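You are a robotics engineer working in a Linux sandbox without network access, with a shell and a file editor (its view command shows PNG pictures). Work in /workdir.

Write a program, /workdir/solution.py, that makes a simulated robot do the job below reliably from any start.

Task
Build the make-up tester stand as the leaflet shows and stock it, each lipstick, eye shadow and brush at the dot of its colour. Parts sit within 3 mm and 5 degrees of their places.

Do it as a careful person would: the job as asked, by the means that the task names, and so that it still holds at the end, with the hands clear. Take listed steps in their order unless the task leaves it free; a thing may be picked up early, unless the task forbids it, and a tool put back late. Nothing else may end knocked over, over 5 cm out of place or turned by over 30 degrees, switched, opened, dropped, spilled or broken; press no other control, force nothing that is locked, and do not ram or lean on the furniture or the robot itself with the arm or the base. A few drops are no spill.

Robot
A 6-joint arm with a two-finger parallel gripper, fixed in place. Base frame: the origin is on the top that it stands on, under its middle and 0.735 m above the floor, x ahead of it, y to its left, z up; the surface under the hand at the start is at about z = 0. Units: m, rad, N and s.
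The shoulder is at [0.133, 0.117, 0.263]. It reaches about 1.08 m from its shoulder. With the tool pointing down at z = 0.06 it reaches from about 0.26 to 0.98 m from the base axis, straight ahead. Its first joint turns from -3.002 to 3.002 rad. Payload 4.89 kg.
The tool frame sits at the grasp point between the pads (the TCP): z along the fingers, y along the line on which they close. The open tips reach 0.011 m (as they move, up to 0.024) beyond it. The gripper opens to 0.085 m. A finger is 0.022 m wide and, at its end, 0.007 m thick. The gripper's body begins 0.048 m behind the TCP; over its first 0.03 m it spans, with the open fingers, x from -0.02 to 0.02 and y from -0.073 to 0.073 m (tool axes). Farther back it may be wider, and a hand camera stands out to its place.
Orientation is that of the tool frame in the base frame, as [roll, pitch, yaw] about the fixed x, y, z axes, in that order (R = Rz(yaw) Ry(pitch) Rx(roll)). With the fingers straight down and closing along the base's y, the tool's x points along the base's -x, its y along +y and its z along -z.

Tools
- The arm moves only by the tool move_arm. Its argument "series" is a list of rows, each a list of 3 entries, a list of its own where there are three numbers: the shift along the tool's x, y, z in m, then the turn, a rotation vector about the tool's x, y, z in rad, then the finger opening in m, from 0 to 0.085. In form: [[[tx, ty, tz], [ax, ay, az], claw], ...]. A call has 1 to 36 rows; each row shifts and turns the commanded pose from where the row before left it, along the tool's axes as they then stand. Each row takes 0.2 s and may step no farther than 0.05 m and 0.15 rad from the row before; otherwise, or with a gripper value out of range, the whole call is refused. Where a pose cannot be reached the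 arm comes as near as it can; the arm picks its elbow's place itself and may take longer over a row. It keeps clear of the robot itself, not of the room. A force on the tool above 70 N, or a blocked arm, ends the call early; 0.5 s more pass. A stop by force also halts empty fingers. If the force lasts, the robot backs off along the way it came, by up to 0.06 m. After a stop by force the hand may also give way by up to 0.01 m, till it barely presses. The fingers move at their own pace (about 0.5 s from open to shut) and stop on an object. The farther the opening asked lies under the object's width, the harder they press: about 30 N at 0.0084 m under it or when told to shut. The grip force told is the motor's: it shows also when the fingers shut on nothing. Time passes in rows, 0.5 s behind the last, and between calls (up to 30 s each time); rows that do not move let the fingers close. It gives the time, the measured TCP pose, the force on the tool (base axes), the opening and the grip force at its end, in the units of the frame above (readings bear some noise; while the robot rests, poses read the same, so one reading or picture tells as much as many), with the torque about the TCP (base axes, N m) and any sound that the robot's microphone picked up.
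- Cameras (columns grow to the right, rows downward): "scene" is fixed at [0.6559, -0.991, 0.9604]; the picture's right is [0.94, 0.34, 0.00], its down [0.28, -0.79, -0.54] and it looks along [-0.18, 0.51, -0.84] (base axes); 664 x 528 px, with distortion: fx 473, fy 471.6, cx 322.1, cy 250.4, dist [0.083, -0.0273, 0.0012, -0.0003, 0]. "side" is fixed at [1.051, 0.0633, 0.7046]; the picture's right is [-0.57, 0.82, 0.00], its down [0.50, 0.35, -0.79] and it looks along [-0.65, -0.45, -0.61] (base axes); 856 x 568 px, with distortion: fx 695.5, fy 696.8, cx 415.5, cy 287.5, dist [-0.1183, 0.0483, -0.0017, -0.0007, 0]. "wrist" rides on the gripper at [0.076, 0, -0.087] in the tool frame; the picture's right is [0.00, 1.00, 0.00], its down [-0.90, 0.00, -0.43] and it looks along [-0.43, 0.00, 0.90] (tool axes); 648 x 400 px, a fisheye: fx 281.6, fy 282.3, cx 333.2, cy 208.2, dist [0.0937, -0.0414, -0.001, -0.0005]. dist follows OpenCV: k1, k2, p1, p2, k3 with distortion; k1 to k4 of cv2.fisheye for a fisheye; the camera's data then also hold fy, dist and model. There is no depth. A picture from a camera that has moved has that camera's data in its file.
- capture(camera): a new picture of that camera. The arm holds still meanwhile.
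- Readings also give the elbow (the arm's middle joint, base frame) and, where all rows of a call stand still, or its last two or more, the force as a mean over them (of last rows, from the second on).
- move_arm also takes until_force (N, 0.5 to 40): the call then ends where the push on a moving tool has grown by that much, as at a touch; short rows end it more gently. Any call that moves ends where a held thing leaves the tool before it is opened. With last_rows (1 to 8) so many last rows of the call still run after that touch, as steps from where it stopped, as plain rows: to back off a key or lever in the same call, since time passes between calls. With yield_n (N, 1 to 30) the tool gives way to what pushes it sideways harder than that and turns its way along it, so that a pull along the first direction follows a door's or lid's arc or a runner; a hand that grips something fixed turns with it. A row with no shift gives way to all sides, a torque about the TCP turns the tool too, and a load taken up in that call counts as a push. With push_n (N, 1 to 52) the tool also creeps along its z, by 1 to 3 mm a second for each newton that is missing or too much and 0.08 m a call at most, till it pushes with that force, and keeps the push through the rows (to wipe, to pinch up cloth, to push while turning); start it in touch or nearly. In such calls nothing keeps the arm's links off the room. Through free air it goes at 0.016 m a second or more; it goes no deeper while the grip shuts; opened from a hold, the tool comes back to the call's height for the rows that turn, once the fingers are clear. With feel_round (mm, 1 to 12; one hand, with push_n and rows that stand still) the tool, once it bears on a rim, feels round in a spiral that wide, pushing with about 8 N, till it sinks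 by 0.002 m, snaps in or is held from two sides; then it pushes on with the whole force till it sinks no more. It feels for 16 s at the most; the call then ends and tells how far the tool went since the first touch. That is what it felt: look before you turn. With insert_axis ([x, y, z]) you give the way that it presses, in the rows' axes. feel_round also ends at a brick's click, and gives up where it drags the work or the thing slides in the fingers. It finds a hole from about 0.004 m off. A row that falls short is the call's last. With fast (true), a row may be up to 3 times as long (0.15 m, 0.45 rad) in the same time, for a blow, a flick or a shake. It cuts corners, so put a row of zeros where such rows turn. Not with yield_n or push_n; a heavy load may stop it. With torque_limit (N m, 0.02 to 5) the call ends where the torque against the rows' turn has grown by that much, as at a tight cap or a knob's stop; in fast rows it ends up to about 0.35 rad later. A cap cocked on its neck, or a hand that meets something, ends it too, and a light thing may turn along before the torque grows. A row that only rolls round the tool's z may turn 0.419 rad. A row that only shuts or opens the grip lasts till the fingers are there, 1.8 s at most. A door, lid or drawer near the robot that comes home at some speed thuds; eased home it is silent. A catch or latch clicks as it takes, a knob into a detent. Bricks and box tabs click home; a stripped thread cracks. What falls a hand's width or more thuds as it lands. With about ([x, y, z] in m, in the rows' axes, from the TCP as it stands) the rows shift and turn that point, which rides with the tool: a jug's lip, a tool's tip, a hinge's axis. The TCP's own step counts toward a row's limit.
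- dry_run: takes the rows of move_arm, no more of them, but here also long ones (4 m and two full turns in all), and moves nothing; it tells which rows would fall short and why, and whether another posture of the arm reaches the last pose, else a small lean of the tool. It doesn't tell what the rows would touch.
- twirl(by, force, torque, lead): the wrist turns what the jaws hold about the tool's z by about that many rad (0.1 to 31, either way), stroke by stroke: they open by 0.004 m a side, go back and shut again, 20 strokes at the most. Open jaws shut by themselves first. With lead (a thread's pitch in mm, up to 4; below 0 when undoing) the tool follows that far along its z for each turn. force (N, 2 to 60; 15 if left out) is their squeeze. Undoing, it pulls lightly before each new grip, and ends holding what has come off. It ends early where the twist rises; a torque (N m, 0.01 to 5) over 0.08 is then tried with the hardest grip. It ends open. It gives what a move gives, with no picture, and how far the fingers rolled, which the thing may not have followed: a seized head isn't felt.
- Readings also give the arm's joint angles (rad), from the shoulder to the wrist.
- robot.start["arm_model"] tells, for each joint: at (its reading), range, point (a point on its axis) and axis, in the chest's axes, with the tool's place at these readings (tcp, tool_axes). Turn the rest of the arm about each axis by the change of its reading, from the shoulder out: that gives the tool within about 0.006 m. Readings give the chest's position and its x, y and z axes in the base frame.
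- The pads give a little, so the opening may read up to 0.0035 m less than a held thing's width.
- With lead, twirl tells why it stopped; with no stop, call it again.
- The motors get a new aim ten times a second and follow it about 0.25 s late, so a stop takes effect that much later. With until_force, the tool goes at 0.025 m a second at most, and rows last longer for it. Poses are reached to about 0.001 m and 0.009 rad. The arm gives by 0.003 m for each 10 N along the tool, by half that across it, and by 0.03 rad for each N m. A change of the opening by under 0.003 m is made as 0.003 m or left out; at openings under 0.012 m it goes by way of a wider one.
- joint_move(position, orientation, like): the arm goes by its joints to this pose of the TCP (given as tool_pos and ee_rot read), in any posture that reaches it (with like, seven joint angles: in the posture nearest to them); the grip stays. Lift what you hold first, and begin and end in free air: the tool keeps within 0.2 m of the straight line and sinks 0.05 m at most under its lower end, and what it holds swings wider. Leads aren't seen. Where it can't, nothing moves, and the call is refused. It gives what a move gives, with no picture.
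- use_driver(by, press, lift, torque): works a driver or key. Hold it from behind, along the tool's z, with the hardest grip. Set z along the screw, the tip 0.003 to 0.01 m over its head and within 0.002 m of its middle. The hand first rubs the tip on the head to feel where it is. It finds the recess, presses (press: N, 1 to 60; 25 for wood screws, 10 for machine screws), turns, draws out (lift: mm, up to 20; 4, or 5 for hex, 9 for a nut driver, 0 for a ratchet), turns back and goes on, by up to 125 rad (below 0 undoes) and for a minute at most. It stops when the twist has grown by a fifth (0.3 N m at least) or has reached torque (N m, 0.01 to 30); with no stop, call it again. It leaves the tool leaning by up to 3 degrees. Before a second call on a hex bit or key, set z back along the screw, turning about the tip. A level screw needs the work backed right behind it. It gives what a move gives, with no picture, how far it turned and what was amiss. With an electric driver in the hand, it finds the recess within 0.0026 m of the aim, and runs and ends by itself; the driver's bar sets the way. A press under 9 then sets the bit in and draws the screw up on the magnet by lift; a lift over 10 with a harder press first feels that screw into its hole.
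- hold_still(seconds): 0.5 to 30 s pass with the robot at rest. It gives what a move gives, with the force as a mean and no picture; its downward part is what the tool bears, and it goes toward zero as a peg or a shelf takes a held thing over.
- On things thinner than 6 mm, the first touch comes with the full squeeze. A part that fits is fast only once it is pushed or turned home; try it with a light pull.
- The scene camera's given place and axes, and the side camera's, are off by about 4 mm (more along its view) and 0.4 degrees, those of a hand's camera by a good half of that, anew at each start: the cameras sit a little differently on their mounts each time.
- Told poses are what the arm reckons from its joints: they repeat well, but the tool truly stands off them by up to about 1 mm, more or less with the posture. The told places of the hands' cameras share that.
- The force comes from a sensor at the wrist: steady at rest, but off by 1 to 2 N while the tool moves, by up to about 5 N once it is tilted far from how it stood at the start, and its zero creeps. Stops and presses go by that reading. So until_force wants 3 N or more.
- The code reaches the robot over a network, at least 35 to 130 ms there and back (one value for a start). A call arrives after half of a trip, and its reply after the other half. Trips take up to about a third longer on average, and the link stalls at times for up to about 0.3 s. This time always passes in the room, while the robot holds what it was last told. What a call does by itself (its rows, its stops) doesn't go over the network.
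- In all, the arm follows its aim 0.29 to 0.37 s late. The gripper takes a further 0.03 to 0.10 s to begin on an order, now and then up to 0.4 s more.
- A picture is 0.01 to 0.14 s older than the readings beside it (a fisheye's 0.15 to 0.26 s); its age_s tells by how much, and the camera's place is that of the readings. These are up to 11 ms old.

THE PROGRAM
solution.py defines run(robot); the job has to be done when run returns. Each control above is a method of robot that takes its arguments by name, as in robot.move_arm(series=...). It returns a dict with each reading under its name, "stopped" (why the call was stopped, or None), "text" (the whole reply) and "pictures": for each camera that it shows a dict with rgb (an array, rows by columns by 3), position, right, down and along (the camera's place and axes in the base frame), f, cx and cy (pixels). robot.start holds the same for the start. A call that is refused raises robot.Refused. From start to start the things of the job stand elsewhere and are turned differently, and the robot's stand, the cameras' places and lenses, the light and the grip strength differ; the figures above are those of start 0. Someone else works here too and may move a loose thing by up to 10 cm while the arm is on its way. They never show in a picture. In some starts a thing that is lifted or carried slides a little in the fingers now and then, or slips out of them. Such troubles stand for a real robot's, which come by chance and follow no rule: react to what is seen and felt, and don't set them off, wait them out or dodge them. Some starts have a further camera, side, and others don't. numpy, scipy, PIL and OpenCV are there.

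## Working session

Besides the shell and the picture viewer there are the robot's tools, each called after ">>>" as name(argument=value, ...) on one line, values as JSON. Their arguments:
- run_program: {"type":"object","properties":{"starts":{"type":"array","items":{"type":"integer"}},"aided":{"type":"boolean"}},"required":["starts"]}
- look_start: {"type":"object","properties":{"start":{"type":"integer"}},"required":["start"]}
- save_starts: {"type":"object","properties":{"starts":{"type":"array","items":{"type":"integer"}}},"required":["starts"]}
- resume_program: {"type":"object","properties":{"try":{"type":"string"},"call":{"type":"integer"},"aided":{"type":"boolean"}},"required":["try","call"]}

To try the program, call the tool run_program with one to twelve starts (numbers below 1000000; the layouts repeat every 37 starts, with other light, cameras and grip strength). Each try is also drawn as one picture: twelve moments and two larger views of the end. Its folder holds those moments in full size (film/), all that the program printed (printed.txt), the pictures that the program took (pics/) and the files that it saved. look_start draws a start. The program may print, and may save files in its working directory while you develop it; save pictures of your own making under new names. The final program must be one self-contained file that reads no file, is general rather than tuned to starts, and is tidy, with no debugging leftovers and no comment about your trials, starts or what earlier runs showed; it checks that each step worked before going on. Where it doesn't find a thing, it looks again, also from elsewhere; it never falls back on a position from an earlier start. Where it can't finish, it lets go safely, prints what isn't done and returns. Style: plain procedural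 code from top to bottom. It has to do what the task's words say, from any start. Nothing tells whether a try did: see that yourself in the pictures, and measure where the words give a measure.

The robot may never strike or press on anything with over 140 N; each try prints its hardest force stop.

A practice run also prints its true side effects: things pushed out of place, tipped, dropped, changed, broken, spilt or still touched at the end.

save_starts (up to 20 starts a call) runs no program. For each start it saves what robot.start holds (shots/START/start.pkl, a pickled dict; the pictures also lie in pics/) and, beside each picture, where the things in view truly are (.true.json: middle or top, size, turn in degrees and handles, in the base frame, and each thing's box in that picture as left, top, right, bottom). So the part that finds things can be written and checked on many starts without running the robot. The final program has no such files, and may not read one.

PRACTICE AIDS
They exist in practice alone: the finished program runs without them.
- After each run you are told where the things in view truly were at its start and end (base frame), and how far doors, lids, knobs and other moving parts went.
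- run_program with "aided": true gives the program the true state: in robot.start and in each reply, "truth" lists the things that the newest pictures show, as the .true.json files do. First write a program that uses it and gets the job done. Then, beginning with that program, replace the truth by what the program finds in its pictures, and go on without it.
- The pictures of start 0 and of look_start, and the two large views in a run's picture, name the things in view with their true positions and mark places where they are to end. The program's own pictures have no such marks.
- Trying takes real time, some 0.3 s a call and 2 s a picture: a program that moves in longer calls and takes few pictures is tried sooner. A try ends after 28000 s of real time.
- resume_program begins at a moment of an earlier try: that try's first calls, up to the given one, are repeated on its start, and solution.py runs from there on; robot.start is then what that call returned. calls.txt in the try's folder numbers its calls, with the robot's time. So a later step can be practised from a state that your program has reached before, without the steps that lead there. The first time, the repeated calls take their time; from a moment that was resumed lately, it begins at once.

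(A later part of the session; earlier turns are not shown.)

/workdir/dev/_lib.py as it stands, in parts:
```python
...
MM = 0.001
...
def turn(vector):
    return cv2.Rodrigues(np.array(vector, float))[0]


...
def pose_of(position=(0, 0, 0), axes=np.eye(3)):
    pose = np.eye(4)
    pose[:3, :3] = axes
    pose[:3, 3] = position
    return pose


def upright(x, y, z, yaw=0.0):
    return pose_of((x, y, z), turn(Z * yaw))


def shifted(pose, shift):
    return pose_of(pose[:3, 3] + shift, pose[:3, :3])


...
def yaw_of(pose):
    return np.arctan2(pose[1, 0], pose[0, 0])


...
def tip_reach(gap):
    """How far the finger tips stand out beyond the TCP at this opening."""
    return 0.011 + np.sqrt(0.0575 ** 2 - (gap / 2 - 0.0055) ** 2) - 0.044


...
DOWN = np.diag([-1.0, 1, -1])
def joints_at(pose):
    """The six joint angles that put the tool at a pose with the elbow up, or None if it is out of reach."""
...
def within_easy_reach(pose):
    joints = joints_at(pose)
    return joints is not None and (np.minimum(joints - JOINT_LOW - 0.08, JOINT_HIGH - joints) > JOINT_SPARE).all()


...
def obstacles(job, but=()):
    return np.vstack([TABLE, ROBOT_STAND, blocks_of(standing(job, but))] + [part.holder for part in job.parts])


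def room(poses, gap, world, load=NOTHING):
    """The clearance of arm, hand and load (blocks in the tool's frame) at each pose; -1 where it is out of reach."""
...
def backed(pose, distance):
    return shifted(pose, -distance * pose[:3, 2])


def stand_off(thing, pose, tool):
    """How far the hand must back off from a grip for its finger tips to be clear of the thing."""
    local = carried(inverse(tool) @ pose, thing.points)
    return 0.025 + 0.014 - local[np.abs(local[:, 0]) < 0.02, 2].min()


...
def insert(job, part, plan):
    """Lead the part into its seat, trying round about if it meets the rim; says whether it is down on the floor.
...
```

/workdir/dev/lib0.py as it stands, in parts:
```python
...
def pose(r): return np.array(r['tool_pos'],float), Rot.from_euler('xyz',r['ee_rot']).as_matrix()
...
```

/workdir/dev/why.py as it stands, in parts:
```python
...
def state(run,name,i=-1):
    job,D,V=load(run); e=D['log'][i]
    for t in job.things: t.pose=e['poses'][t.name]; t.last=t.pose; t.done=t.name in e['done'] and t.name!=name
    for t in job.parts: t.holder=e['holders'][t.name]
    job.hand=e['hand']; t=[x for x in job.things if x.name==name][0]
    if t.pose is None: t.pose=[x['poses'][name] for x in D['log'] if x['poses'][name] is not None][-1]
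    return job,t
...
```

View /workdir/runs/026_start99/film.png

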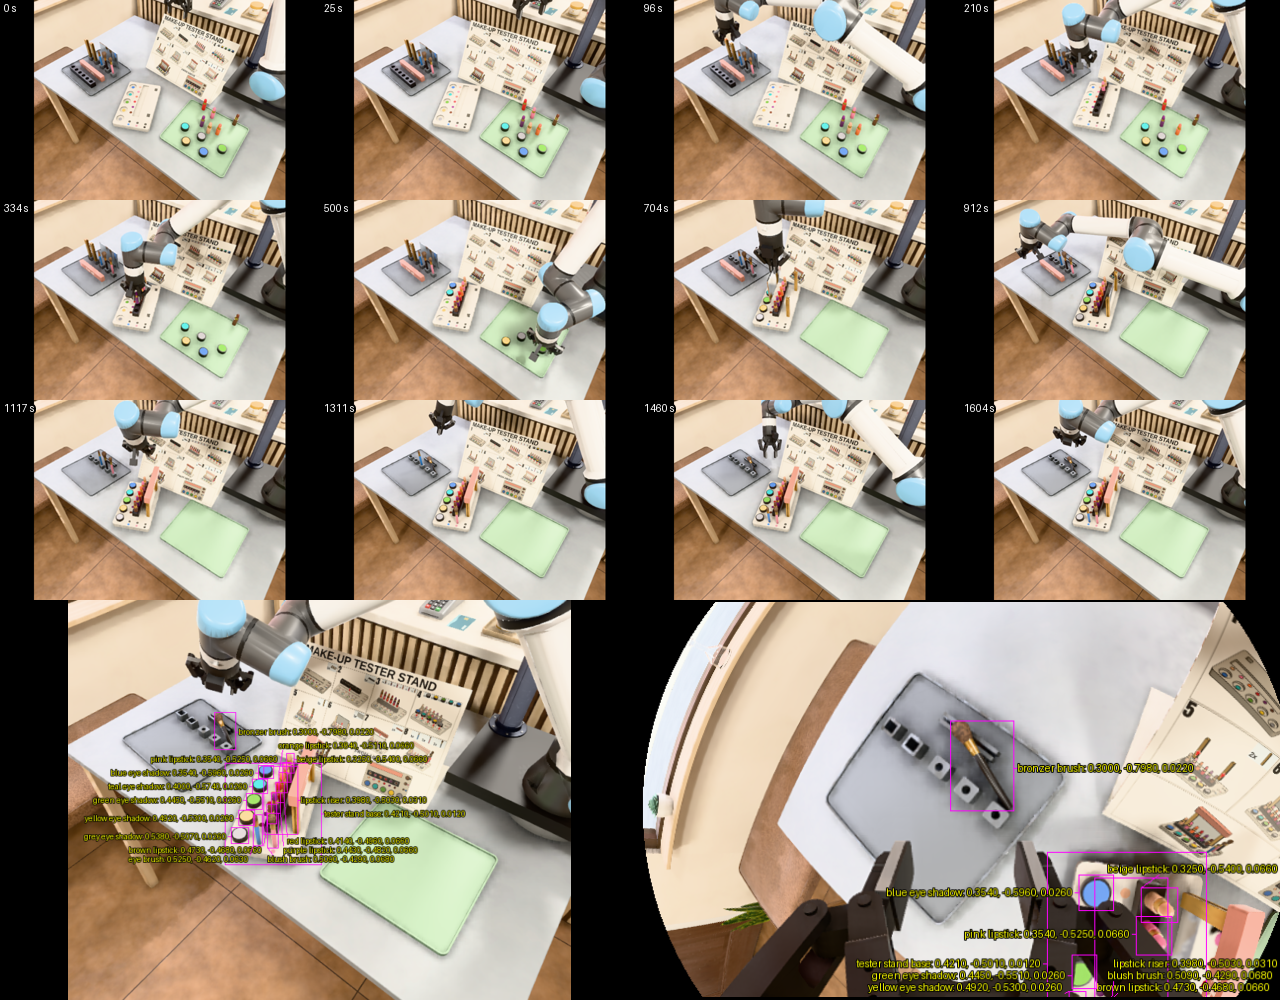

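```bash
cd /workdir; sed -n '469,660p' runs/026_start99/notes.txt | cut -c1-200 | grep -v " confirm " | head -120
```

```text
1162.0 ===== bronzer brush
1171.3 plan bronzer brush 1.1819 37.5 [9.1137, 2.442, 67.2961] 0.0243 at [338.1952, -796.8977, 3.9687] [0.0021, 0.0008]
1179.4 grip None [-0.3473, -0.644, -0.3088] 0.0104 37.6 [-2.2, 0.1, 0.7]
1181.5 lifted 0.0104 -0.2
1184.6 STOPPED stopped in row 12: the held thing left the tool; the commanded pose is now the measured one
1184.6 DROP bronzer brush [0.4244, -0.7232, 0.2019]
1186.0 visit [0.419, -0.7271, 0.0]
1202.0 sight bronzer brush [0.3002, -0.8241, 0.0918] 0.9999 0.3213 0.2997 0.3875 0.1895
1202.0 sight bronzer brush [0.313, -0.7697, 0.0934] 0.9996 0.2297 0.2388 0.3622 0.244
1202.0 sight bronzer brush [0.4463, -0.5129, 0.1114] 0.9998 0.2253 0.2155 0.2813 0.1799
1202.0 sight bronzer brush [0.2896, -0.8204, 0.0153] 0.0033 0.5854 0.5078 0.5826 0.3046
1202.0 sight bronzer brush [0.2905, -0.8179, 0.0162] 0.0127 0.5305 0.4638 0.5781 0.3113
1202.0 sight bronzer brush [0.329, -0.7418, 0.015] -0.0097 0.4352 0.2314 0.4534 0.3063
1202.0 sight bronzer brush [0.2896, -0.8204, 0.0154] 0.0039 0.5653 0.5074 0.5812 0.2998
1202.0 sight bronzer brush [0.2943, -0.8064, 0.013] 0.0311 0.4698 0.3277 0.4599 0.2674
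1202.0 sight bronzer brush [0.3249, -0.7495, 0.0148] -0.0062 0.4343 0.272 0.4842 0.3074
1202.0 detour False
1202.0 no plan
1202.0 visit [0.2899, -0.8196, 0.0]
1231.9 sight bronzer brush [0.2996, -0.5853, 0.0927] 1.0 0.2322 0.422 0.2637 0.169
1231.9 sight bronzer brush [0.1513, -0.8446, 0.0921] 1.0 0.2228 0.3127 0.0911 0.0454
1231.9 sight bronzer brush [0.2835, -0.807, 0.0902] 0.9993 0.2104 0.2456 0.2614 0.2014
1231.9 sight bronzer brush [0.2893, -0.7964, 0.0928] 0.9999 0.1937 0.1688 0.3393 0.2973
1231.9 sight bronzer brush [0.2958, -0.8019, 0.0144] 0.0027 0.4382 0.4724 0.476 0.3349
1231.9 sight bronzer brush [0.2885, -0.8205, 0.0168] 0.0162 0.3777 0.2651 0.5906 0.4247
1231.9 sight bronzer brush [0.3348, -0.728, 0.0142] 0.0029 0.3594 0.1455 0.4386 0.3734
1231.9 sight bronzer brush [0.2931, -0.8093, 0.014] 0.0043 0.47 0.375 0.5602 0.3881
1231.9 sight bronzer brush [0.289, -0.8193, 0.0165] 0.0106 0.4661 0.2807 0.5927 0.4237
1231.9 sight bronzer brush [0.3289, -0.7395, 0.0146] -0.007 0.4002 0.2426 0.4891 0.385
1231.9 detour False
1231.9 no plan
1231.9 visit [0.2933, -0.8087, 0.0]
1262.1 sight bronzer brush [0.3092, -0.5995, 0.0908] 0.9999 0.242 0.2645 0.2605 0.1742
1262.1 sight bronzer brush [0.286, -0.8031, 0.0902] 0.9997 0.2287 0.2166 0.3236 0.2519
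1262.1 sight bronzer brush [0.1557, -0.8336, 0.0921] 1.0 0.2187 0.3384 0.086 0.0436
1262.1 sight bronzer brush [0.2901, -0.7951, 0.0909] 0.9998 0.195 0.1154 0.3737 0.3309
1262.1 sight bronzer brush [0.2959, -0.8019, 0.0153] 0.0043 0.3967 0.3405 0.4827 0.3397
1262.1 sight bronzer brush [0.2901, -0.8178, 0.0166] 0.0157 0.3767 0.2213 0.5776 0.418
1262.1 sight bronzer brush [0.3346, -0.729, 0.0144] -0.0032 0.3593 0.1702 0.4409 0.3784
1262.1 sight bronzer brush [0.2894, -0.8192, 0.0168] 0.0132 0.4612 0.2231 0.5676 0.4122
1262.1 sight bronzer brush [0.2929, -0.8105, 0.014] 0.0083 0.4562 0.2848 0.5481 0.3781
1262.1 detour False
1262.1 no plan
1262.1 visit [0.2931, -0.8099, 0.0]
1292.7 sight bronzer brush [0.1536, -0.8366, 0.092] 1.0 0.2277 0.2198 0.1015 0.0507
1292.7 sight bronzer brush [0.2901, -0.7947, 0.0929] 0.9998 0.2173 0.1791 0.3733 0.3349
1292.7 sight bronzer brush [0.3105, -0.5973, 0.0925] 1.0 0.2134 0.104 0.2854 0.1882
1292.7 sight bronzer brush [0.2843, -0.8125, 0.0913] 1.0 0.2077 0.18 0.3149 0.2516
1292.7 sight bronzer brush [0.2976, -0.7982, 0.0142] -0.0099 0.3903 0.4154 0.4547 0.3282
1292.7 sight bronzer brush [0.2903, -0.8178, 0.0171] 0.0089 0.3759 0.2733 0.6006 0.4325
1292.7 sight bronzer brush [0.3343, -0.729, 0.0142] -0.0136 0.3464 0.1702 0.4455 0.3768
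1292.7 sight bronzer brush [0.2969, -0.8, 0.0148] 0.0009 0.4482 0.4367 0.4388 0.3128
1292.7 sight bronzer brush [0.2897, -0.8192, 0.0176] 0.0146 0.4478 0.276 0.5724 0.4296
1292.7 detour False
1292.7 no plan
1292.7 visit [0.2906, -0.8171, 0.0]
1324.8 sight bronzer brush [0.1518, -0.8425, 0.0922] 1.0 0.234 0.2683 0.0883 0.0456
1324.8 sight bronzer brush [0.2838, -0.8126, 0.0918] 1.0 0.2271 0.1969 0.3101 0.2417
1324.8 sight bronzer brush [0.3076, -0.601, 0.09] 1.0 0.219 0.3368 0.2483 0.1641
1324.8 sight bronzer brush [0.2998, -0.5849, 0.0932] 1.0 0.211 0.3998 0.289 0.1857
1324.8 sight bronzer brush [0.2962, -0.8015, 0.0138] 0.0099 0.4257 0.4456 0.4589 0.3229
1324.8 sight bronzer brush [0.2893, -0.8191, 0.0169] 0.0123 0.3903 0.2967 0.6102 0.4416
1324.8 sight bronzer brush [0.3341, -0.729, 0.0151] -0.0278 0.3758 0.1626 0.4642 0.4021
1324.8 sight bronzer brush [0.2891, -0.8191, 0.0163] 0.0063 0.4529 0.3045 0.6108 0.4344
1324.8 sight bronzer brush [0.2931, -0.8096, 0.014] 0.0119 0.4471 0.3794 0.5285 0.3661
1324.8 detour False
1324.8 no plan
1324.8 ===== eye brush
1354.4 plan eye brush 0.3966 22.5 [-5.9312, 0.0, 80.3191] 0.0243 at [334.6194, -847.502, 3.7967] [-0.004, 0.0113]
1362.9 grip None [0.1912, -0.6863, -0.3767] 0.0104 37.8 [0.1, 0.2, -0.3]
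1365.1 lifted 0.0104 -1.1
1372.9 hold [0.38, 0.15, 0.0, -0.0, 0.03, -0.0, 0.42, 0.21] [-4.57, 0.16, 0.36, 0.01, 2.7, -0.02, 0.34, 0.18]
1372.9 host base [0.7911, 0.5595, -0.0102] [0.0, -0.0001, 0.059] 0.8814 0.4568
1378.5 touch 4 True [0.4985, 0.2198, -0.0251] [-1.8, 0.5, 1.1] [-0.06, -0.13, -0.06]
1387.0 host base [0.0538, -0.118, -0.0556] [0.0001, -0.0001, 0.0987] 0.8989 0.4541
1387.0 sits? eye brush [-0.2716, -0.0951, -0.8038] 0.1167 0.7066 0.9056 0.3288
1387.0 ===== bronzer brush
1387.0 visit [0.2894, -0.8184, 0.0]
1403.8 sight bronzer brush [0.3178, -0.6216, 0.0939] 0.9998 0.1958 0.1824 0.3232 0.2412
1403.8 sight bronzer brush [0.1593, -0.7501, 0.092] 1.0 0.1884 0.2879 0.032 0.0167
1403.8 sight bronzer brush [0.2749, -0.8207, 0.0921] 0.9996 0.1718 0.3555 0.333 0.2718
1403.8 sight bronzer brush [0.297, -0.8013, 0.0156] -0.0083 0.4938 0.5505 0.4881 0.3492
1403.8 sight bronzer brush [0.29, -0.8187, 0.0179] 0.0235 0.4492 0.4095 0.6351 0.466
1403.8 sight bronzer brush [0.3334, -0.7297, 0.0151] -0.0371 0.4126 0.182 0.4825 0.4116
1403.8 sight bronzer brush [0.2976, -0.7996, 0.0153] -0.0112 0.4555 0.5656 0.4911 0.3523
1403.8 sight bronzer brush [0.2978, -0.5694, 0.0189] 0.0174 0.431 0.3333 0.4827 0.2534
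1403.8 detour False
1403.8 no plan
1403.8 visit [0.2901, -0.8183, 0.0]
1435.5 sight bronzer brush [0.3045, -0.5863, 0.0927] 0.9999 0.2599 0.3706 0.2483 0.178
1435.5 sight bronzer brush [0.2875, -0.8197, 0.0931] 0.9999 0.2303 0.0797 0.3768 0.3434
1435.5 sight bronzer brush [0.3267, -0.7567, 0.094] 0.9999 0.2274 0.1776 0.2924 0.263
1435.5 sight bronzer brush [0.3069, -0.5914, 0.0917] 1.0 0.2107 0.3609 0.2228 0.1658
1435.5 sight bronzer brush [0.2923, -0.8103, 0.0135] -0.0178 0.5077 0.4032 0.6277 0.424
1435.5 sight bronzer brush [0.3268, -0.7463, 0.0145] -0.0015 0.4031 0.2108 0.5629 0.4014
1435.5 sight bronzer brush [0.2932, -0.8084, 0.0136] -0.0233 0.516 0.4234 0.6103 0.4156
1441.8 detour False
1441.8 no plan
1441.8 visit [0.2976, -0.8144, 0.0]
1475.2 sight bronzer brush [0.317, -0.7635, 0.0912] 1.0 0.2561 0.2269 0.3212 0.3204
1475.2 sight bronzer brush [0.2866, -0.8069, 0.0915] 0.9994 0.2008 0.2405 0.3405 0.2945
1475.2 sight bronzer brush [0.3217, -0.7504, 0.091] 0.9998 0.1995 0.184 0.258 0.2474
1475.2 sight bronzer brush [0.306, -0.7826, 0.0904] 0.9998 0.1693 0.1983 0.3892 0.3869
1475.2 sight bronzer brush [0.2936, -0.813, 0.0151] -0.0018 0.5076 0.5041 0.5756 0.4063
1475.2 sight bronzer brush [0.2908, -0.8201, 0.0152] 0.0163 0.4655 0.4354 0.5989 0.4173
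1475.2 sight bronzer brush [0.3309, -0.7358, 0.0133] 0.0253 0.4068 0.235 0.3764 0.2878
1475.2 sight bronzer brush [0.2999, -0.7987, 0.0165] 0.0067 0.3844 0.5372 0.5136 0.3827
1475.2 sight bronzer brush [0.292, -0.8074, 0.0142] 0.0015 0.4537 0.6474 0.3911 0.2541
1475.2 sight bronzer brush [0.2873, -0.8189, 0.0129] -0.0009 0.4423 0.5461 0.4952 0.286
1475.2 sight bronzer brush [0.3269, -0.7428, 0.0153] -0.0164 0.3975 0.2441 0.4825 0.369
1475.2 detour False
1475.2 no plan
1475.2 visit [0.2937, -0.8121, 0.0]
1508.0 sight bronzer brush [0.3108, -0.6089, 0.0909] 0.9999 0.2837 0.3992 0.3072 0.2454
1508.0 sight bronzer brush [0.2953, -0.5762, 0.0921] 0.9998 0.2138 0.2923 0.3017 0.2006
1508.0 sight bronzer brush [0.3096, -0.7708, 0.0916] 0.9991 0.2072 0.2436 0.3734 0.3734
1508.0 sight bronzer brush [0.2953, -0.8051, 0.0152] 0.0117 0.5194 0.5114 0.502 0.3504
1508.0 sight bronzer brush [0.3347, -0.7297, 0.0142] -0.0322 0.4387 0.1762 0.4701 0.3973
1508.0 sight bronzer brush [0.2929, -0.8081, 0.0148] 0.0019 0.4472 0.5148 0.5046 0.344
1508.0 sight bronzer brush [0.2882, -0.82, 0.0157] 0.0043 0.4243 0.3566 0.5966 0.3992
```

```bash
cd /workdir; cat src/i_grip.py; cat dev/ls.py dev/show.py; awk '$1>700 && $1<1000' runs/026_start99/notes.txt | grep -v -E " (confirm|sight|host) " | cut -c1-170 | head -60
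```

```text
# ------------------------------------------------------------------ choosing a grip

def rolls(wide, high):
    return [(X * i * np.pi / 2, high if i % 2 else wide) for i in range(4)]


# For each kind, in millimetres and best first: the pairs of faces (their turn, and the width between them),
# the places of the pads along x and along z, and how far the thing is drawn out of and led into a seat.
# The header is taken off its middle, so that the hand camera sees its end.
GRIPS = {"leaflet": ([(0 * Z, 3), (Z * np.pi, 3)], (0, 40, -40), (290,), 10, 10),
         "riser": (rolls(30, 28), (0, 25, -25, 50, -50), (17, 20, 25), 15, 6),
         "lipstick": ([(0 * Z, 18)], (0,), (28, 32, 24), 18, 14.5),
         "shadow": ([(0 * Z, 36)], (0,), (17,), 12, 6),
         "post": ([(0 * Z, 14), (Z * np.pi / 2, 18)], (0,), (105, 120, 85, 65), 28, 18),
         "mirror": ([(0 * Z, 4)], (0, 25, -25, 50, -50), (72, 86), 30, 117),
         "header": (rolls(23, 31), (-20, -40, -58, -75, 20, 40, 58, 75), (14, 20, 25), 18, 12),
         "brush": ([(0 * Z, 10.3)], (0,), (66, 76, 55, 86, 44), 28, 18)}


def grips(thing):
    """The ways to hold a thing, best first: their cost, the tool's pose in the thing's frame, and the width."""
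    faces, alongs, heights, _, _ = GRIPS[thing.kind]
    own, found = thing.shape.blocks, []
    tilts = np.arange(-90, 91, 7.5 if thing.kind in ("brush", "mirror") else 15)
    sways = (0, 0.035, -0.035) if thing.kind == "mirror" else (0,)
    for (face, (spin, width)), x, (rank, z), depth, tilt, sway in product(enumerate(faces), alongs, enumerate(heights),
                                                                          (9, 4, -1), tilts, sways):
        axes = turn(X * sway) @ turn(Y * np.radians(tilt)) @ DOWN
        tool = pose_of((x * MM, own[0, 1], z * MM) + axes[:, 2] * (depth * MM - tip_reach(width * MM)), axes)
        cost = 0.3 * face + abs(x - alongs[0]) / 60 + 0.15 * rank + (9 - depth) / 10
        cost += (tilt / 45) ** 2 + 0.1 * (tilt != 0) + 0.6 * (sway != 0)
        found.append((cost, pose_of(own[0, :3], turn(spin)) @ shifted(tool, -own[0, :3]), width * MM))
    hands = {w * MM: np.vstack([hand_blocks((w + 7) * MM)[:2], hand_blocks((w + 2) * MM)[2:]]) for _, w in faces}
    free = clearance(np.array([placed(tool, hands[width]) for _, tool, width in found]), own)
    return sorted([grip for grip, gap in zip(found, free) if gap > 0.002], key=lambda grip: grip[0])


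def likenesses(thing):
    """The turns about its z axis that leave a thing the same."""
    return [upright(0, 0, 0, yaw) for yaw in np.arange(0, 6.28, thing.period or np.pi / 12)]


def backed(pose, distance):
    return shifted(pose, -distance * pose[:3, 2])


def stand_off(thing, pose, tool):
    """How far the hand must back off from a grip for its finger tips to be clear of the thing."""
    local = carried(inverse(tool) @ pose, thing.points)
    return 0.025 + 0.014 - local[np.abs(local[:, 0]) < 0.02, 2].min()


def is_sensible(hand):
    """Whether the fingers point down or level, with neither of them under the other."""
    return hand[2, 2] < 0.05 and abs(hand[2, 1]) < 0.6


def best_access(job, thing, pose, tool, width, rise):
    """Of the hand poses that hold a thing at a pose with this grip, the best one: cost, likeness and opening."""
    options = [(like, pose @ like @ tool) for like in likenesses(thing)]
    options = [(like, hand) for like, hand in options if is_sensible(hand) and within_easy_reach(hand)]
    if not options:
        return None
    bottom = bottom_of(placed(pose, thing.shape.blocks))
    floor = placed(upright(*pose[:2, 3], bottom), [block(400, 400, (-20, 0))])
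    ground = np.vstack([obstacles(job, [thing])] + [floor] * int(bottom < 0.01))
    free = room([hand for _, hand in options], width + 0.006, ground)
    options = [option for option, gap in zip(options, free) if gap > 0.0012]
    if not options:
        return None
    away = stand_off(thing, np.eye(4), tool)
    ways = [[hand] + [backed(hand, away * s) for s in (0.25, 0.6, 1)] + [shifted(hand, Z * rise * s) for s in (0.5, 1)]
            for _, hand in options]
    others = [t for t in standing(job, [thing, job.base]) if not (t.done and t.kind == "riser")]
    world, choices = np.vstack([ROBOT_STAND, blocks_of(others)]), []
    for side, extra in ((0.007, 0), (0.003, 0.25)):
        free = room([p for way in ways for p in way], width + 2 * side, world).reshape(len(ways), -1).min(1)
        for (like, hand), way, gap in zip(options, ways, free):
            if gap > 0.0008:
                cost = extra + 2 * max(0, 1 - gap / 0.009) ** 2 + strain(hand) + 0.04 * effort(job.hand, hand)
                choices.append((cost, like, width + 2 * side, way))
    for cost, like, opening, way in sorted(choices, key=lambda choice: choice[0]):
        if room(way, opening, ground).min() > 0.0008:
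            return cost, like, opening
    return None


def strain(pose):
    """A cost that grows as the joints near their limits."""
    joints = joints_at(pose)
    return (np.maximum(0, 1 - np.minimum(joints - JOINT_LOW, JOINT_HIGH - joints) / 0.4) ** 2).sum() * 0.5


def plan_carry(job, thing, target, depth):
    """The best grip with which a thing can be both taken and set down at a target pose, or None."""
    best, likes = None, likenesses(thing)
    for cost, tool, width in grips(thing):
        if best is not None and cost > best.cost - 0.15:
            break
        if not all(any(is_sensible(pose @ like @ tool) for like in likes) for pose in (thing.pose, target)):
            continue
        pick = best_access(job, thing, thing.pose, tool, width, GRIPS[thing.kind][3] * MM)
        put = pick and best_access(job, thing, target, tool, width, depth + 0.012)
        if put:
            cost += pick[0] + put[0] + sum(apart(tool, failed)[1] < 0.1 for failed in thing.failed_grips)
            if best is None or cost < best.cost:
                best = SimpleNamespace(cost=cost, grip=tool, tool=pick[1] @ tool, width=width, opening=pick[2],
                                       target=target, spin=put[1] @ inverse(pick[1]), release=put[2], direct=False)
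    return best
import pickle,sys
D=pickle.load(open(f'/workdir/runs/{sys.argv[1]}/log.pkl','rb'))
print('; '.join(f"{i} {e['t']:.0f} {e['tag'].split('<')[0][:6]}" for i,e in enumerate(D['log']) if float(sys.argv[2])<=e['t']<=float(sys.argv[3])))
from data import *
# usage: show.py run name idx... : overlays of a thing at its logged (next) pose
run,name=sys.argv[1:3]; job,D,V=load(run); t=[x for x in job.things if x.name==name][0]
ims=[]; sc=float(os.environ.get('SC',1.4)); W=int(os.environ.get('W',560)); N=int(os.environ.get('N',3))
for a in sys.argv[3:]:
    i=int(a); e0=D['log'][i]; e=D['log'][min(i+1,len(D['log'])-1)]; pose=e0['hand']@(e if e['load']==name else e0)['hold'] if e0['load']==name else e['poses'][name]
    if pose is None: pose=e0['poses'][name]
    ims.append(draw(L,V[i],[(t.shape,pose)] if pose is not None else [(job.base.shape,e0['poses']['base'])],sc,(W,min(W,int(400*sc)))))
cv2.imwrite('/workdir/v/a.png',np.vstack([np.hstack(ims[i:i+N]+[ims[0]*0]*(N-len(ims[i:i+N]))) for i in range(0,len(ims),N)]))
 719.1 touch 4 True [0.9198, 0.5141, -0.6914] [-0.9, 0.2, 0.6] [0.01, -0.1, 0.01]
 725.8 sits? mirror [0.3051, -0.2869, -0.5904] 0.2339 0.3 0.7276 0.3745
 725.8 ===== header
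 734.7 detour False
 734.7 no plan
 734.7 visit [0.3948, -0.8591, 0.0]
 783.8 detour False
 783.8 no plan
 783.8 visit [0.3949, -0.8585, 0.0]
 833.1 detour False
 833.1 no plan
 833.1 visit [0.3953, -0.8583, 0.0]
 882.1 detour False
 882.1 no plan
 882.1 visit [0.3947, -0.8584, 0.0]
 931.3 detour False
 931.3 no plan
 931.3 visit [0.395, -0.8583, 0.0]
 980.5 detour False
 980.5 no plan
 980.5 ===== header
 980.5 visit [0.395, -0.8587, 0.0]
```

```bash
cd /workdir; awk '$1>720 && $1<1090' runs/026_start99/notes.txt | grep -E "header|plan|detour|side|grip|touch" | cut -c1-200 | awk 'NR<12 || NR>48'; python3 dev/ls.py 026_start99 720 790;  python3 dev/ls.py 026_start99 975 1060; python3 dev/ls.py 026_start99 1180 1240; cat src/c_things.py
```

```text
 725.8 ===== header
 734.7 confirm header [0.6394, 0.298, -0.0002] 0.7676 0.8696 0.4678
 734.7 detour False
 734.7 no plan
 778.0 sight header [0.3961, -0.8583, 0.0215] 1.0 0.4638 0.7296 0.7035 0.7035
 778.0 sight header [0.3961, -0.8582, 0.0216] 1.0 0.3877 0.7297 0.7036 0.7036
 778.0 sight header [0.3961, -0.8582, 0.0216] 1.0 0.382 0.7296 0.6973 0.6973
 783.8 confirm header [0.1815, 1.2779, -0.0004] 0.6198 0.8584 0.4618
 783.8 detour False
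 783.8 no plan
 827.2 sight header [0.3961, -0.8582, 0.0219] 1.0 0.5247 0.8139 0.7389 0.7389
98 723 put_in; 99 726 side_v; 100 735 side_v; 101 770 view_f; 102 774 view_f; 103 778 view_f; 104 784 side_v
120 980 side_v; 121 1016 view_f; 122 1020 view_f; 123 1024 view_f; 124 1030 side_v
142 1190 view_f; 143 1195 view_f; 144 1202 view_f; 145 1222 view_f; 146 1227 view_f; 147 1232 view_f


# ------------------------------------------------------------------ the things of the job

LIPSTICK_COLOURS = {"beige": [(222, 178, 128), (242, 196, 168)], "pink": [(234, 144, 148), (244, 168, 180)],
                    "orange": [(236, 136, 88), (250, 162, 140)], "red": [(202, 62, 45), (238, 80, 78)],
                    "purple": [(140, 84, 112), (195, 90, 164)], "brown": [(122, 90, 60), (172, 108, 80)]}
SHADOW_COLOURS = {"blue": (150, 186, 246), "teal": (125, 243, 238), "green": (190, 243, 140),
                  "yellow": (248, 228, 178), "grey": (243, 236, 232)}
BRUSH_COLOURS = {"eye": (64, 106, 160), "blush": (214, 134, 150), "bronzer": (40, 33, 29)}
BRUSH_SIZES = {"eye": (10, 10.4, 6.4, 114.5), "blush": (12.4, 17.6, 10, 125), "bronzer": (14.4, 24.6, 14, 134)}
HOLE, GOLD, HAIR = (11, 5, 4), (140, 98, 43), (148, 110, 85)
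SALMON, PAPER = (240, 182, 168), (240, 234, 218)
DARK_LINE = None
BARS = ("riser", "header")


def spots(colour, width, points):
    """Points of a thing that show a colour, in patches of about this width."""
    return SimpleNamespace(colour=colour, width=width * MM, points=np.array(points, float).reshape(-1, 3) * MM)


def on_axis(*heights):
    return [(0, 0, z) for z in heights]


def resting(shape, axes):
    """The pose in which a shape lies on the ground at the origin when it is turned like this."""
    return pose_of(-Z * bottom_of(placed(pose_of(axes=axes), shape.blocks)), axes)


def make_thing(name, kind, shape, looks, period, falls=(), seat=None):
    """The period is the turn about its z axis that leaves the thing the same; 0 for a round thing."""
    return SimpleNamespace(name=name, kind=kind, shape=shape, looks=looks, period=period, seat=seat,
                           rests=[np.eye(4)] + [resting(shape, axes) for axes in falls],
                           points=block_points(shape.blocks, 0.007), pose=None, last=None, holder=NOTHING,
                           members=[], shades=None, failed_grips=[], lost=False, done=False, seen=False)


def make_leaflet():
    discs = [(80, 115, 175), (60, 155, 140), (110, 155, 60), (222, 182, 62)]
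    looks = [spots(c, 15, (59 + 21.5 * i, 0, 24)) for i, c in enumerate(discs)]
    looks += [spots((218, 145, 112), 12, [(x, 0, 72) for x in (58, 80, 105, 128)]),
              spots((85, 70, 55), 14, [(-70, 0, 237), (-40, 0, 231), (55, 0, 51), (130, 0, 51)]),
              spots((125, 122, 112), 25, [(x, 0, 286) for x in range(-185, 135, 40)]),
              spots(PAPER, 200, [(x, 0, z) for x in (-180, -20, 20, 185) for z in (25, 70)]
                    + [(x, 0, 300) for x in (-190, -100, 0, 100, 190)])]
    leaflet = make_thing("leaflet", "leaflet", leaflet_shape(), looks, 2 * np.pi)
    leaflet.rests = [LEAFLET_LEAN]
    return leaflet


def make_base():
    wells = [(135, 175, 235), (110, 228, 222), (178, 225, 125), (244, 215, 150)]
    dots = [(240, 205, 175), (246, 175, 185), (248, 165, 120), (240, 115, 110), (180, 115, 175), (175, 130, 105)]
    looks = [spots(c, 15, (*at, WELL_FLOOR)) for c, at in zip(wells, WELLS)]
    looks += [spots(c, 12, (*at, BASE_TOP)) for c, at in zip(dots, LIPSTICK_DOTS)]
    looks += [spots((125, 118, 105), 14, [(*at, BASE_TOP) for at in POST_HOLES + BRUSH_HOLES]),
              spots(PAPER, 200, [(x, y, BASE_TOP) for x in (-128, 90) for y in (-30, 40, 74)])]
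    return make_thing("base", "base", base_shape(), looks, 2 * np.pi)


def make_stand(base, built):
    """The base with some parts built on it, as one thing."""
    stand = make_base()
    stand.members = [base] + built
    for part in built:
        stand.shape.edges = np.vstack([stand.shape.edges, part.shape.edges + np.r_[part.seat[:3, 3], np.zeros(9)]])
        stand.shape.opaque = np.vstack([stand.shape.opaque, placed(part.seat, part.shape.opaque)])
        for i, at in enumerate(WELLS[:4]):
            if length(part.seat[:2, 3] / MM - at) < 1:
                stand.looks[i] = spots(part.looks[0].colour, 30, carried(part.seat, part.looks[0].points) / MM)
    return stand


def make_parts():
    """The parts in the leaflet's order, each with its seat in the base's frame."""
    def seat(at, height):
        return upright(at[0] * MM, at[1] * MM, height * MM)

    side, face = turn(Y * np.pi / 2), turn(X * np.pi / 2)
    looks = [spots(HOLE, 19, [(x + dx, 0, 26) for x in np.roll(RISER_HOLES, 3) for dx in (0, -3, 3)])]
    parts = [make_thing("riser", "riser", riser_shape(), looks, np.pi, [face, side], seat((ROW_X, 8), 16.8))]
    for (name, (case, stick)), x in zip(LIPSTICK_COLOURS.items(), RISER_HOLES):
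        looks = [spots(case, 17, on_axis(20, 5, 12, 28, 35)), spots(stick, 12, on_axis(56, 60, 64, 69))]
        parts.append(make_thing(name + " lipstick", "lipstick", lipstick_shape(), looks, 0, [side],
                                seat((ROW_X + x, 8), 30)))
    for (name, colour), at in zip(SHADOW_COLOURS.items(), WELLS):
        looks = [spots(colour, 30, np.vstack([np.zeros(3), circle(6) * 11]) + Z * 18),
                 spots(DARK_LINE, 4, circle(12) * 16.7 + Z * 16)]
        parts.append(make_thing(name + " eye shadow", "shadow", shadow_shape(), looks, 0, seat=seat(at, 17)))
    for name, at in zip(("left post", "right post"), POST_HOLES):
        looks = [spots(GOLD, 18, on_axis(80, 32, 45, 60, 95, 110, 122, 130))]
        parts.append(make_thing(name, "post", post_shape(), looks, np.pi, [side, face], seat(at, 4.8)))
    parts.append(make_thing("mirror", "mirror", mirror_shape(), [], np.pi, seat=seat((ROW_X, 63), BASE_TOP)))
    looks = [spots(SALMON, 22, [(0, 0, 16)] + [(x, y, z) for x in (-93, -60, -25, 25, 60, 93)
                                               for y, z in ((-7, 10), (7, 10), (0, 25))])]
    parts.append(make_thing("header", "header", header_shape(), looks, np.pi, [face, side], seat((ROW_X, 63), 128.3)))
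    for (name, colour), at in zip(BRUSH_COLOURS.items(), BRUSH_HOLES):
        _, head, _, tall = size = BRUSH_SIZES[name]
        looks = [spots(colour, 11, on_axis(55, 30, 42, 66, 76)), spots(HAIR, head, on_axis(106, tall - 7))]
        parts.append(make_thing(name + " brush", "brush", brush_shape(*size), looks, 0, [side], seat(at, 5)))
    return parts
```

```bash
cd /workdir; awk '$1>1020 && $1<1110' runs/026_start99/notes.txt | grep -v -E "sight (bl|eye|br)|confirm (bl|eye|br)" | cut -c1-200 | head -30; cd dev; python3 why.py 026_start99 header 100 | cut -c1-330; cat ../src/b_shapes.py | sed -n 1,200p
```

```text
1023.8 sight header [0.3962, -0.8583, 0.0213] 1.0 0.4789 0.7113 0.7243 0.7243
1023.8 sight header [0.3962, -0.8583, 0.0214] 1.0 0.3937 0.7109 0.725 0.725
1023.8 sight header [0.3962, -0.8583, 0.0214] 1.0 0.3677 0.7109 0.7189 0.7189
1029.6 confirm header [0.0674, 1.4158, -0.0004] 0.7806 0.8478 0.4561
1029.6 detour False
1029.6 no plan
1029.6 visit [0.3949, -0.8584, 0.0]
1073.1 sight header [0.3962, -0.8583, 0.0211] 1.0 0.4403 0.695 0.7221 0.7221
1073.1 sight header [0.3962, -0.8583, 0.0212] 1.0 0.3711 0.695 0.7149 0.7134
1073.1 sight header [0.3962, -0.8583, 0.0212] 1.0 0.3575 0.6949 0.7254 0.724
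1078.8 confirm header [-0.322, 0.9533, -0.0003] 0.5614 0.9314 0.5011
1083.8 confirm header [-0.405, 1.8054, -0.0002] 0.8309 0.8984 0.5933
1083.8 confirm header [-0.2815, -2.88, -1.1299] 0.7069 0.9292 0.5501
1083.8 plan header 4.0878 30.0 [-67.407, 0.0, 38.1515] 0.037 at [395.1539, -858.4774, 4.5871] [0.001, 0.0015]
1091.2 grip None [-0.3057, -0.1772, 0.1143] 0.0228 31.2 [-0.7, -0.7, 1.0]
1093.2 lifted 0.0228 -2.1
1105.6 hold [0.13, 0.07, -0.21, 0.01, -0.16, -0.01, 0.8, 0.39] [0.13, 0.03, -0.45, 0.01, -0.37, -0.03, 0.74, 0.36]
1105.6 host base [-0.5145, 0.1707, -0.0001] [0.0, -0.0, -0.1391] 0.84 0.0182
1105.6 host left post [0.0268, 0.0107, -0.001] [-0.0544, 0.2919, 0.0025] 0.7391 0.0627
1105.6 host right post [0.0, 0.0, 0.0] [0.0, 0.0, 0.0] 0.0 0.0
0 take ['unreach', {'h-eye brush': np.float64(-9.7), 'h-bronzer brush': np.float64(2.2)}]
0 put [{}, {}]
15 take ['unreach', {'h-eye brush': np.float64(2.6), 'h-bronzer brush': np.float64(-17.0)}]
15 put [{}, {}]
30 take ['unreach', {'h-blush brush': np.float64(2.1), 'h-bronzer brush': np.float64(-17.0)}]
30 put [{}, {}]
45 take ['unreach', {'a-leaflet': np.float64(-13.5), 'h-blush brush': np.float64(-10.9), 'h-bronzer brush': np.float64(-4.4)}]
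45 put [{}, {}]

# ------------------------------------------------------------------ shapes
# An edge point is [place, direction, normal of one face, normal of the other face].

def line_edge(a, b, face, other, step=3.0):
    a, b = np.array(a, float), np.array(b, float)
    count = max(2, int(length(b - a) / step))
    share = (np.arange(count)[:, None] + 0.75) / (count + 0.5)
    return np.hstack([(a + share * (b - a)) * MM, np.tile(np.r_[unit(b - a), face, other], (count, 1))])


def ring_edge(x, y, z, radius, face=Z, outward=False, count=20):
    out = circle(count)
    faces = np.tile(face, (count, 1)) * 1.0
    return np.hstack([(out * radius + (x, y, z)) * MM, np.cross(Z, out), faces, out if outward else faces])


def rim_edge(corners, z, step=3.0, face=Z):
    """The outline of a figure on a level face."""
    pairs = zip(corners, corners[1:] + corners[:1])
    return np.vstack([line_edge((*a, z), (*b, z), face, face, step) for a, b in pairs])


def rectangle(x, y, long, wide):
    return [(x + i * long / 2, y + j * wide / 2) for i, j in ((-1, -1), (1, -1), (1, 1), (-1, 1))]


def box_edges(long, wide, high, step=4.0, least=8):
    half, middle, edges = np.array([long, wide, high]) / 2, Z * high / 2, []
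    for along, first, second in ((X, Y, Z), (Y, Z, X), (Z, X, Y)):
        reach = along * (half - 1.0)
        for i in (-1, 1):
            for j in (-1, 1):
                at = middle + (i * first + j * second) * half
                edges.append(line_edge(at - reach, at + reach, i * first, j * second,
                                       min(step, 2 * length(reach) / least)))
    return np.vstack(edges)


def shape_of(blocks, edges, profile=(), balls=(), opaque=None):
    """A round thing's profile holds stretches of (height, radius), its balls are (height, radius, half length).

    The opaque blocks hide the shape's own edges.
    """
    return SimpleNamespace(blocks=np.array(blocks), edges=np.vstack(edges), profile=profile, balls=np.array(balls) * MM,
                           opaque=np.array(blocks if opaque is None else opaque))


# The base, seen from its front: x to the right, y to the back.
BASE_TOP = 22.5
WELL_FLOOR = 16.5
ROW_X = -22.0
RISER_HOLES = [-82.5 + 33 * i for i in range(6)]
WELLS = [(-102.0 + 51 * i, -56.0) for i in range(5)]
LIPSTICK_DOTS = [(ROW_X + x, -19.0) for x in RISER_HOLES]
POST_HOLES = [(ROW_X - 82, 63.0), (ROW_X + 82, 63.0)]
BRUSH_HOLES = [(110.0, -10.0), (110.0, 26.0), (110.0, 62.0)]
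BRUSH_DOTS = [(125.5, y) for _, y in BRUSH_HOLES]


def base_shape():
    edges = [ring_edge(x, y, BASE_TOP, 6.1) for x, y in LIPSTICK_DOTS]
    edges += [ring_edge(x, y, WELL_FLOOR, 7.8) for x, y in WELLS[:4]]
    edges += [ring_edge(x, y, BASE_TOP, 4.8) for x, y in BRUSH_DOTS]
    edges += [ring_edge(x, y, BASE_TOP, 5.4) for x, y in BRUSH_HOLES]
    edges += [rim_edge(rectangle(x, y, 18.2, 14), BASE_TOP, 2.0) for x, y in POST_HOLES]
    return shape_of([block(270, 164, (0, BASE_TOP), 10)], edges, opaque=NOTHING)


def riser_shape():
    edges = [ring_edge(x, 0, 27.5, 9.5, count=24) for x in RISER_HOLES] + [box_edges(200, 30, 27.2)]
    return shape_of([block(200, 30, (0, 28))], edges)


def lipstick_shape():
    edges = [ring_edge(0, 0, 0, 8.7, -Z, True), ring_edge(0, 0, 40.3, 8.7, Z, True),
             ring_edge(0, 0, 40.3, 7.2, 0 * Z, True), ring_edge(0, 0, 52.4, 7.2, Z, True),
             ring_edge(0, 0, 52.4, 5.8, 0 * Z, True)]
    profile = [[(1, 8.7), (39, 8.7)], [(41, 7.2), (52, 7.2)], [(53, 5.8), (61, 5.8)]]
    case = [rod(18, (0, 40)), rod(14.6, (40, 52.5))]
    return shape_of(case + [rod(12, (52.5, 68)), rod(7, (68, 72))], edges, profile, [(61.5, 5.8, 10.1)],
                    case + [rod(12, (52.5, 65))])


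def shadow_shape():
    edges = [ring_edge(0, 0, 0, 18, -Z, True, 36), ring_edge(0, 0, 17.2, 18, Z, True, 48),
             ring_edge(0, 0, 17.6, 15.2, count=48)]
    return shape_of([rod(36, (0, 18))], edges, [[(1, 18), (16.5, 18)]])


def post_shape():
    side = [(9, -6.8), (9, -2.8), (4, -2.8), (4, 2.8), (9, 2.8), (9, 6.8)]
    edges = [rim_edge(side + [(-x, -y) for x, y in side], 134.7, 1.0)]
    for i, j in product((-1, 1), (-1, 1)):
        edges += [line_edge((9 * i, 6.8 * j, 2), (9 * i, 6.8 * j, 132), X * i, Y * j, 4.0),
                  line_edge((9 * i, 2.8 * j, 0), (9 * i, 6.8 * j, 0), -Z, X * i, 1.0),
                  line_edge((0, 6.8 * j, 0), (9 * i, 6.8 * j, 0), -Z, Y * j, 2.0)]
    return shape_of([block(18, 14, (0, 135))], edges)


def mirror_shape():
    return shape_of([block(154, 4, (0, 103))], [box_edges(154, 3.6, 103)])


def header_shape():
    sockets = [rim_edge(rectangle(x, 0, 18.6, 14.4), 0, 2.0, -Z) for x in (-82, 82)]
    return shape_of([block(200, 23, (0, 31))], [box_edges(200, 23, 30.8, 5.0, 14)] + sockets)


def brush_shape(ferrule, head, half, tall):
    """A handle, a ferrule that widens to this width, and a head of this width and half length."""
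    edges = [ring_edge(0, 0, 0, 5.1, -Z, True, 16), ring_edge(0, 0, 81.2, 5.1, 0 * Z, True, 16),
             ring_edge(0, 0, 101.5, ferrule / 2, 0 * Z, True, 16)]
    profile = [[(1, 5.1), (80, 5.1)], [(82, 5.1), (100.5, ferrule / 2)],
               [(102.5, ferrule / 2 + 0.2), (tall - half - 3, 0.465 * head)]]
    stem = [rod(10.3, (0, 84)), rod(ferrule, (84, 102))]
    return shape_of(stem + [rod(0.75 * head, (102, tall)), rod(head, (107, tall - 6))], edges, profile,
                    [(tall - half, head / 2, half)], stem + [rod(0.8 * head, (tall - 1.6 * half, tall - 0.4 * half))])


HOLDERS = {"post": [block(28, 28, (-4, 21))], "brush": [rod(34, (-4, 21))], "mirror": [block(110, 20, (-4, 18))]}


def tip_reach(gap):
    """How far the finger tips stand out beyond the TCP at this opening."""
    return 0.011 + np.sqrt(0.0575 ** 2 - (gap / 2 - 0.0055) ** 2) - 0.044


def hand_blocks(gap):
    """The hand in the tool frame. The two pads come first."""
    side, tip = gap / 2 / MM, tip_reach(gap) / MM
    knuckle = 64 + 0.25 * side
    blocks = [block(22, (s * side, s * (side + 7.5)), (tip - 37.5, tip)) for s in (-1, 1)]
    for s in (-1, 1):
        blocks += [block(15, (s * (side + 5), s * (side + 13)), (tip - 38, tip - 16)),
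                   block(27, (s * (side + 1), s * (side + 31)), (tip - 56, tip - 37)),
                   block(38, (s * (0.5 * side + 6), s * (0.5 * (side + 31 + knuckle))), (tip - 72, tip - 50))]
    return np.array(blocks + [block(40, 2 * knuckle, (-98, -58)), block(40, 56, (-60, -48)), rod(82, (-298, -86)),
                              block((36, 98), 30, (-127, -84)), block((-60, -36), 38, (-127, -80))])


# The leaflet's frame lies in its sheet: x along the lower edge, z up the sheet, y to its back.
LEAFLET_LEAN = pose_of(axes=turn(-X * np.radians(30)))


def leaflet_shape():
    def frame(x0, x1, z0, z1):
        corners = [(x0, 0, z0), (x1, 0, z0), (x1, 0, z1), (x0, 0, z1)]
        return [line_edge(a, b, -Y, -Y, 6.0) for a, b in zip(corners, corners[1:] + corners[:1])]

    edges = frame(-210, 210, 3, 303) + frame(45, 159, 14, 80) + frame(51, 134, 67, 77) + frame(51, 134, 45, 58)
    foot = placed(inverse(LEAFLET_LEAN), [block(422, (2, 200), (0, 4))])
    return shape_of([block(422, (0, 4), (0, 305)), foot[0]], edges, opaque=NOTHING)
```

```bash
cd /workdir/dev; cat > /tmp/q.py <<'E'
import sys; sys.path.insert(0,'/workdir/dev')
from why import *
job,t=state('026_start99','header',101); t.pose=upright(.3952,-.8585,.0046,yaw_of(t.pose)); print(np.degrees(yaw_of(t.pose)))
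own=t.shape.blocks; w=.023
for like in (0,np.pi):
  print('like',like)
  for tilt in np.arange(-60,61,7.5):
    row=''
    for x in range(-90,91,10):
        best=None
        for z in (14,20,25):
          for depth in (9,4,-1):
            axes=turn(Y*np.radians(tilt))@DOWN
            tool=pose_of(np.array((x*MM,0,z*MM))+axes[:,2]*(depth*MM-tip_reach(w)),axes)
            h=t.pose@upright(0,0,0,like)@tool
            if joints_at(h) is None: continue
            away=stand_off(t,np.eye(4),tool)
            way=[h]+[backed(h,away*s) for s in (.25,.6,1)]+[shifted(h,Z*.018)]
            f=room(way,w+.006,obstacles(job,[t])).min(); e=within_easy_reach(h)
            if best is None or (e,f)>best: best=(e,f)
        row+='    .' if best is None else f"{max(-99,best[1]*1000):4.0f}{' ' if best[0] else '*'}"
    print(f'{tilt:6.1f}',row)
print('      ',''.join(f'{x:4d} ' for x in range(-90,91,10)))
E
python3 /tmp/q.py
```

```text
25.88343311666507
like 0
 -60.0     .    .    .    .    .    .    .    .    .    .    .    .    .    .    .    .    .    .    .
 -52.5     .    .    .    .    .    .    .    .    .    .    .    .    .    .    .    .    .    .    .
 -45.0     .    .    .    .    .    .    .    .    .    .    .    .    .    .    .    .    .    .    .
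 -37.5     .    .    .    .    .    .    .    .    .    .    .    .    .    .    .    .    .    .    .
 -30.0     .    .    .    .    .    .    .    .    .    .    .    .    .    .    .    .    .    .    .
 -22.5     .    .    .    .    .    .    .    .    .    .    .    .    .    .    .    .    .    . -99*
 -15.0     .    .    .    .    .    .    .    .    .    .    .    .    .    . -99* -99* -99*  -4*   1*
  -7.5     .    .    .    .    .    .    .    .    .    .    . -99* -99*  -6*  -1*   4*   9*  13*  18*
   0.0     .    .    .    .    .    .    .    . -99*  -9*  -4*   2*   6*  11*  15*  20*  24*  27*  30*
   7.5     .    .    .    . -99* -13*  -7*  -2*   1*   6*  12*  17*  21*  25*  28*  30*  30*  30*  30*
  15.0     . -20* -16* -17*  -8*  -0*   0*   1*   8*  16*  24*  28*  28*  28*  28*  28*  28* -99* -99*
  22.5  -16* -17* -17* -13*  -3*   0*   1*   9*  17*  24*  27*  27*  27*  27* -99* -99*    .    .    .
  30.0  -18* -18* -13*  -8*   0*   2*  10*  14*  21*  25*  25* -99* -99*    .    .    .    .    .    .
  37.5  -22* -16* -12*  -2*  -1*   5*  10*  15* -99* -99*    .    .    .    .    .    .    .    .    .
  45.0  -22* -13*  -8*  -1* -99*    .    .    .    .    .    .    .    .    .    .    .    .    .    .
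  52.5     .    .    .    .    .    .    .    .    .    .    .    .    .    .    .    .    .    .    .
  60.0     .    .    .    .    .    .    .    .    .    .    .    .    .    .    .    .    .    .    .
like 3.141592653589793
 -60.0     .    .    .    .    .    .    .    .    .    .    .    .    .    .    .    .    .    .    .
 -52.5     .    .    .    .    .    .    .    .    .    .    .    .    .    .    .    .    .    .    .
 -45.0     .    .    .    .    .    .    .    .    .    .    .    .    .    . -99*  -1*  -8* -13* -22*
 -37.5     .    .    .    .    .    .    .    .    . -99* -99*  15*  10*   5*  -1*  -2* -12* -16* -22*
 -30.0     .    .    .    .    .    . -99* -99*  25*  25*  21*  14*  10*   2*   0*  -8* -13* -18* -18*
 -22.5     .    .    . -99* -99*  27*  27*  27*  27*  24*  17*   9*   1*   0*  -3* -13* -17* -17* -16*
 -15.0  -99* -99*  28*  28*  28*  28*  28*  28*  24*  16*   8*   1*   0*  -0*  -8* -17* -16* -20*    .
  -7.5   30*  30*  30*  30*  28*  25*  21*  17*  12*   6*   1*  -2*  -7* -13* -99*    .    .    .    .
   0.0   30*  27*  24*  20*  15*  11*   6*   2*  -4*  -9* -99*    .    .    .    .    .    .    .    .
   7.5   18*  13*   9*   4*  -1*  -6* -99* -99*    .    .    .    .    .    .    .    .    .    .    .
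  15.0    1*  -4* -99* -99* -99*    .    .    .    .    .    .    .    .    .    .    .    .    .    .
  22.5  -99*    .    .    .    .    .    .    .    .    .    .    .    .    .    .    .    .    .    .
  30.0     .    .    .    .    .    .    .    .    .    .    .    .    .    .    .    .    .    .    .
  37.5     .    .    .    .    .    .    .    .    .    .    .    .    .    .    .    .    .    .    .
  45.0     .    .    .    .    .    .    .    .    .    .    .    .    .    .    .    .    .    .    .
  52.5     .    .    .    .    .    .    .    .    .    .    .    .    .    .    .    .    .    .    .
  60.0     .    .    .    .    .    .    .    .    .    .    .    .    .    .    .    .    .    .    .
        -90  -80  -70  -60  -50  -40  -30  -20  -10    0   10   20   30   40   50   60   70   80   90 
```

```bash
cd /workdir/dev; sed -i "s/yaw_of(t.pose)); print/np.radians(84)); print/; s/for like in (0,np.pi)/for like in (0,)/" /tmp/q.py; python3 /tmp/q.py
```

```text
84.0
like 0
 -60.0     .    .    .    .    .    .    .    .    .    .    .    .    .    .    .    .    .    .    .
 -52.5     .    .    .    .    .    .    .    .    .    .    .    .    .    .    .    .    .    .    .
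 -45.0     .    .    .    .    .    .    .    .    .    .    .    .    .    .    .    .    .    .    .
 -37.5     .    .    .    .    .    .    .    .    .    .    .    .    .    .    .    .    .    .    .
 -30.0     .    .    .    .    .    .    .    .    .    .    .    .    .    .    .    .    .    .    .
 -22.5     .    .    .    .    .    .    .    .    .    .    .    .    .    .    .    .    .    .    .
 -15.0     .    .    .    .    .    .    .    .    .    .    .    .    .    .    .    . -99* -99* -18*
  -7.5     .    .    .    .    .    .    .    .    .    .    .    .    .  -7* -15* -18* -18* -18* -11*
   0.0     .    .    .    .    .    .    .    .    .  -9*  -6*  -6*  -7* -17* -18* -18* -18*  -8  -11 
   7.5     .    .    .    .    .    .  -4*  -9*  -8*  -6*  -5* -10* -18* -18* -18* -16   -7  -14  -13 
  15.0     .    .    .  -6*   7*  -3*  -9*  -9*  -8*  -5* -14* -18* -18* -18  -14   -8  -14  -14  -13 
  22.5  -13*   0*  12*   3*  -6* -10*  -9*  -9* -10* -18* -18* -18* -18* -13  -12  -14  -14  -14   -9 
  30.0    8*   6*  -2*  -9* -10* -10*  -9* -16* -18* -18* -18* -18* -12* -14* -14* -14  -14   -8   -1 
  37.5   -1*  -9* -10* -10* -10* -16* -18* -18* -18* -18* -18* -14* -14* -14* -14* -14*  -7*  -3   -1 
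  45.0  -15* -10* -14* -18* -18* -18* -18* -18* -18* -18* -14* -14* -14* -14* -14* -18* -22* -29* -25*
  52.5  -15* -18* -18* -18* -20* -22* -26* -28* -28* -26* -24* -27* -30* -36* -42* -48* -48* -47* -46*
  60.0  -22* -28* -28* -31* -34* -34* -39* -40* -47* -47* -48* -51* -52* -57* -56* -57* -57* -59* -59*
        -90  -80  -70  -60  -50  -40  -30  -20  -10    0   10   20   30   40   50   60   70   80   90 
```

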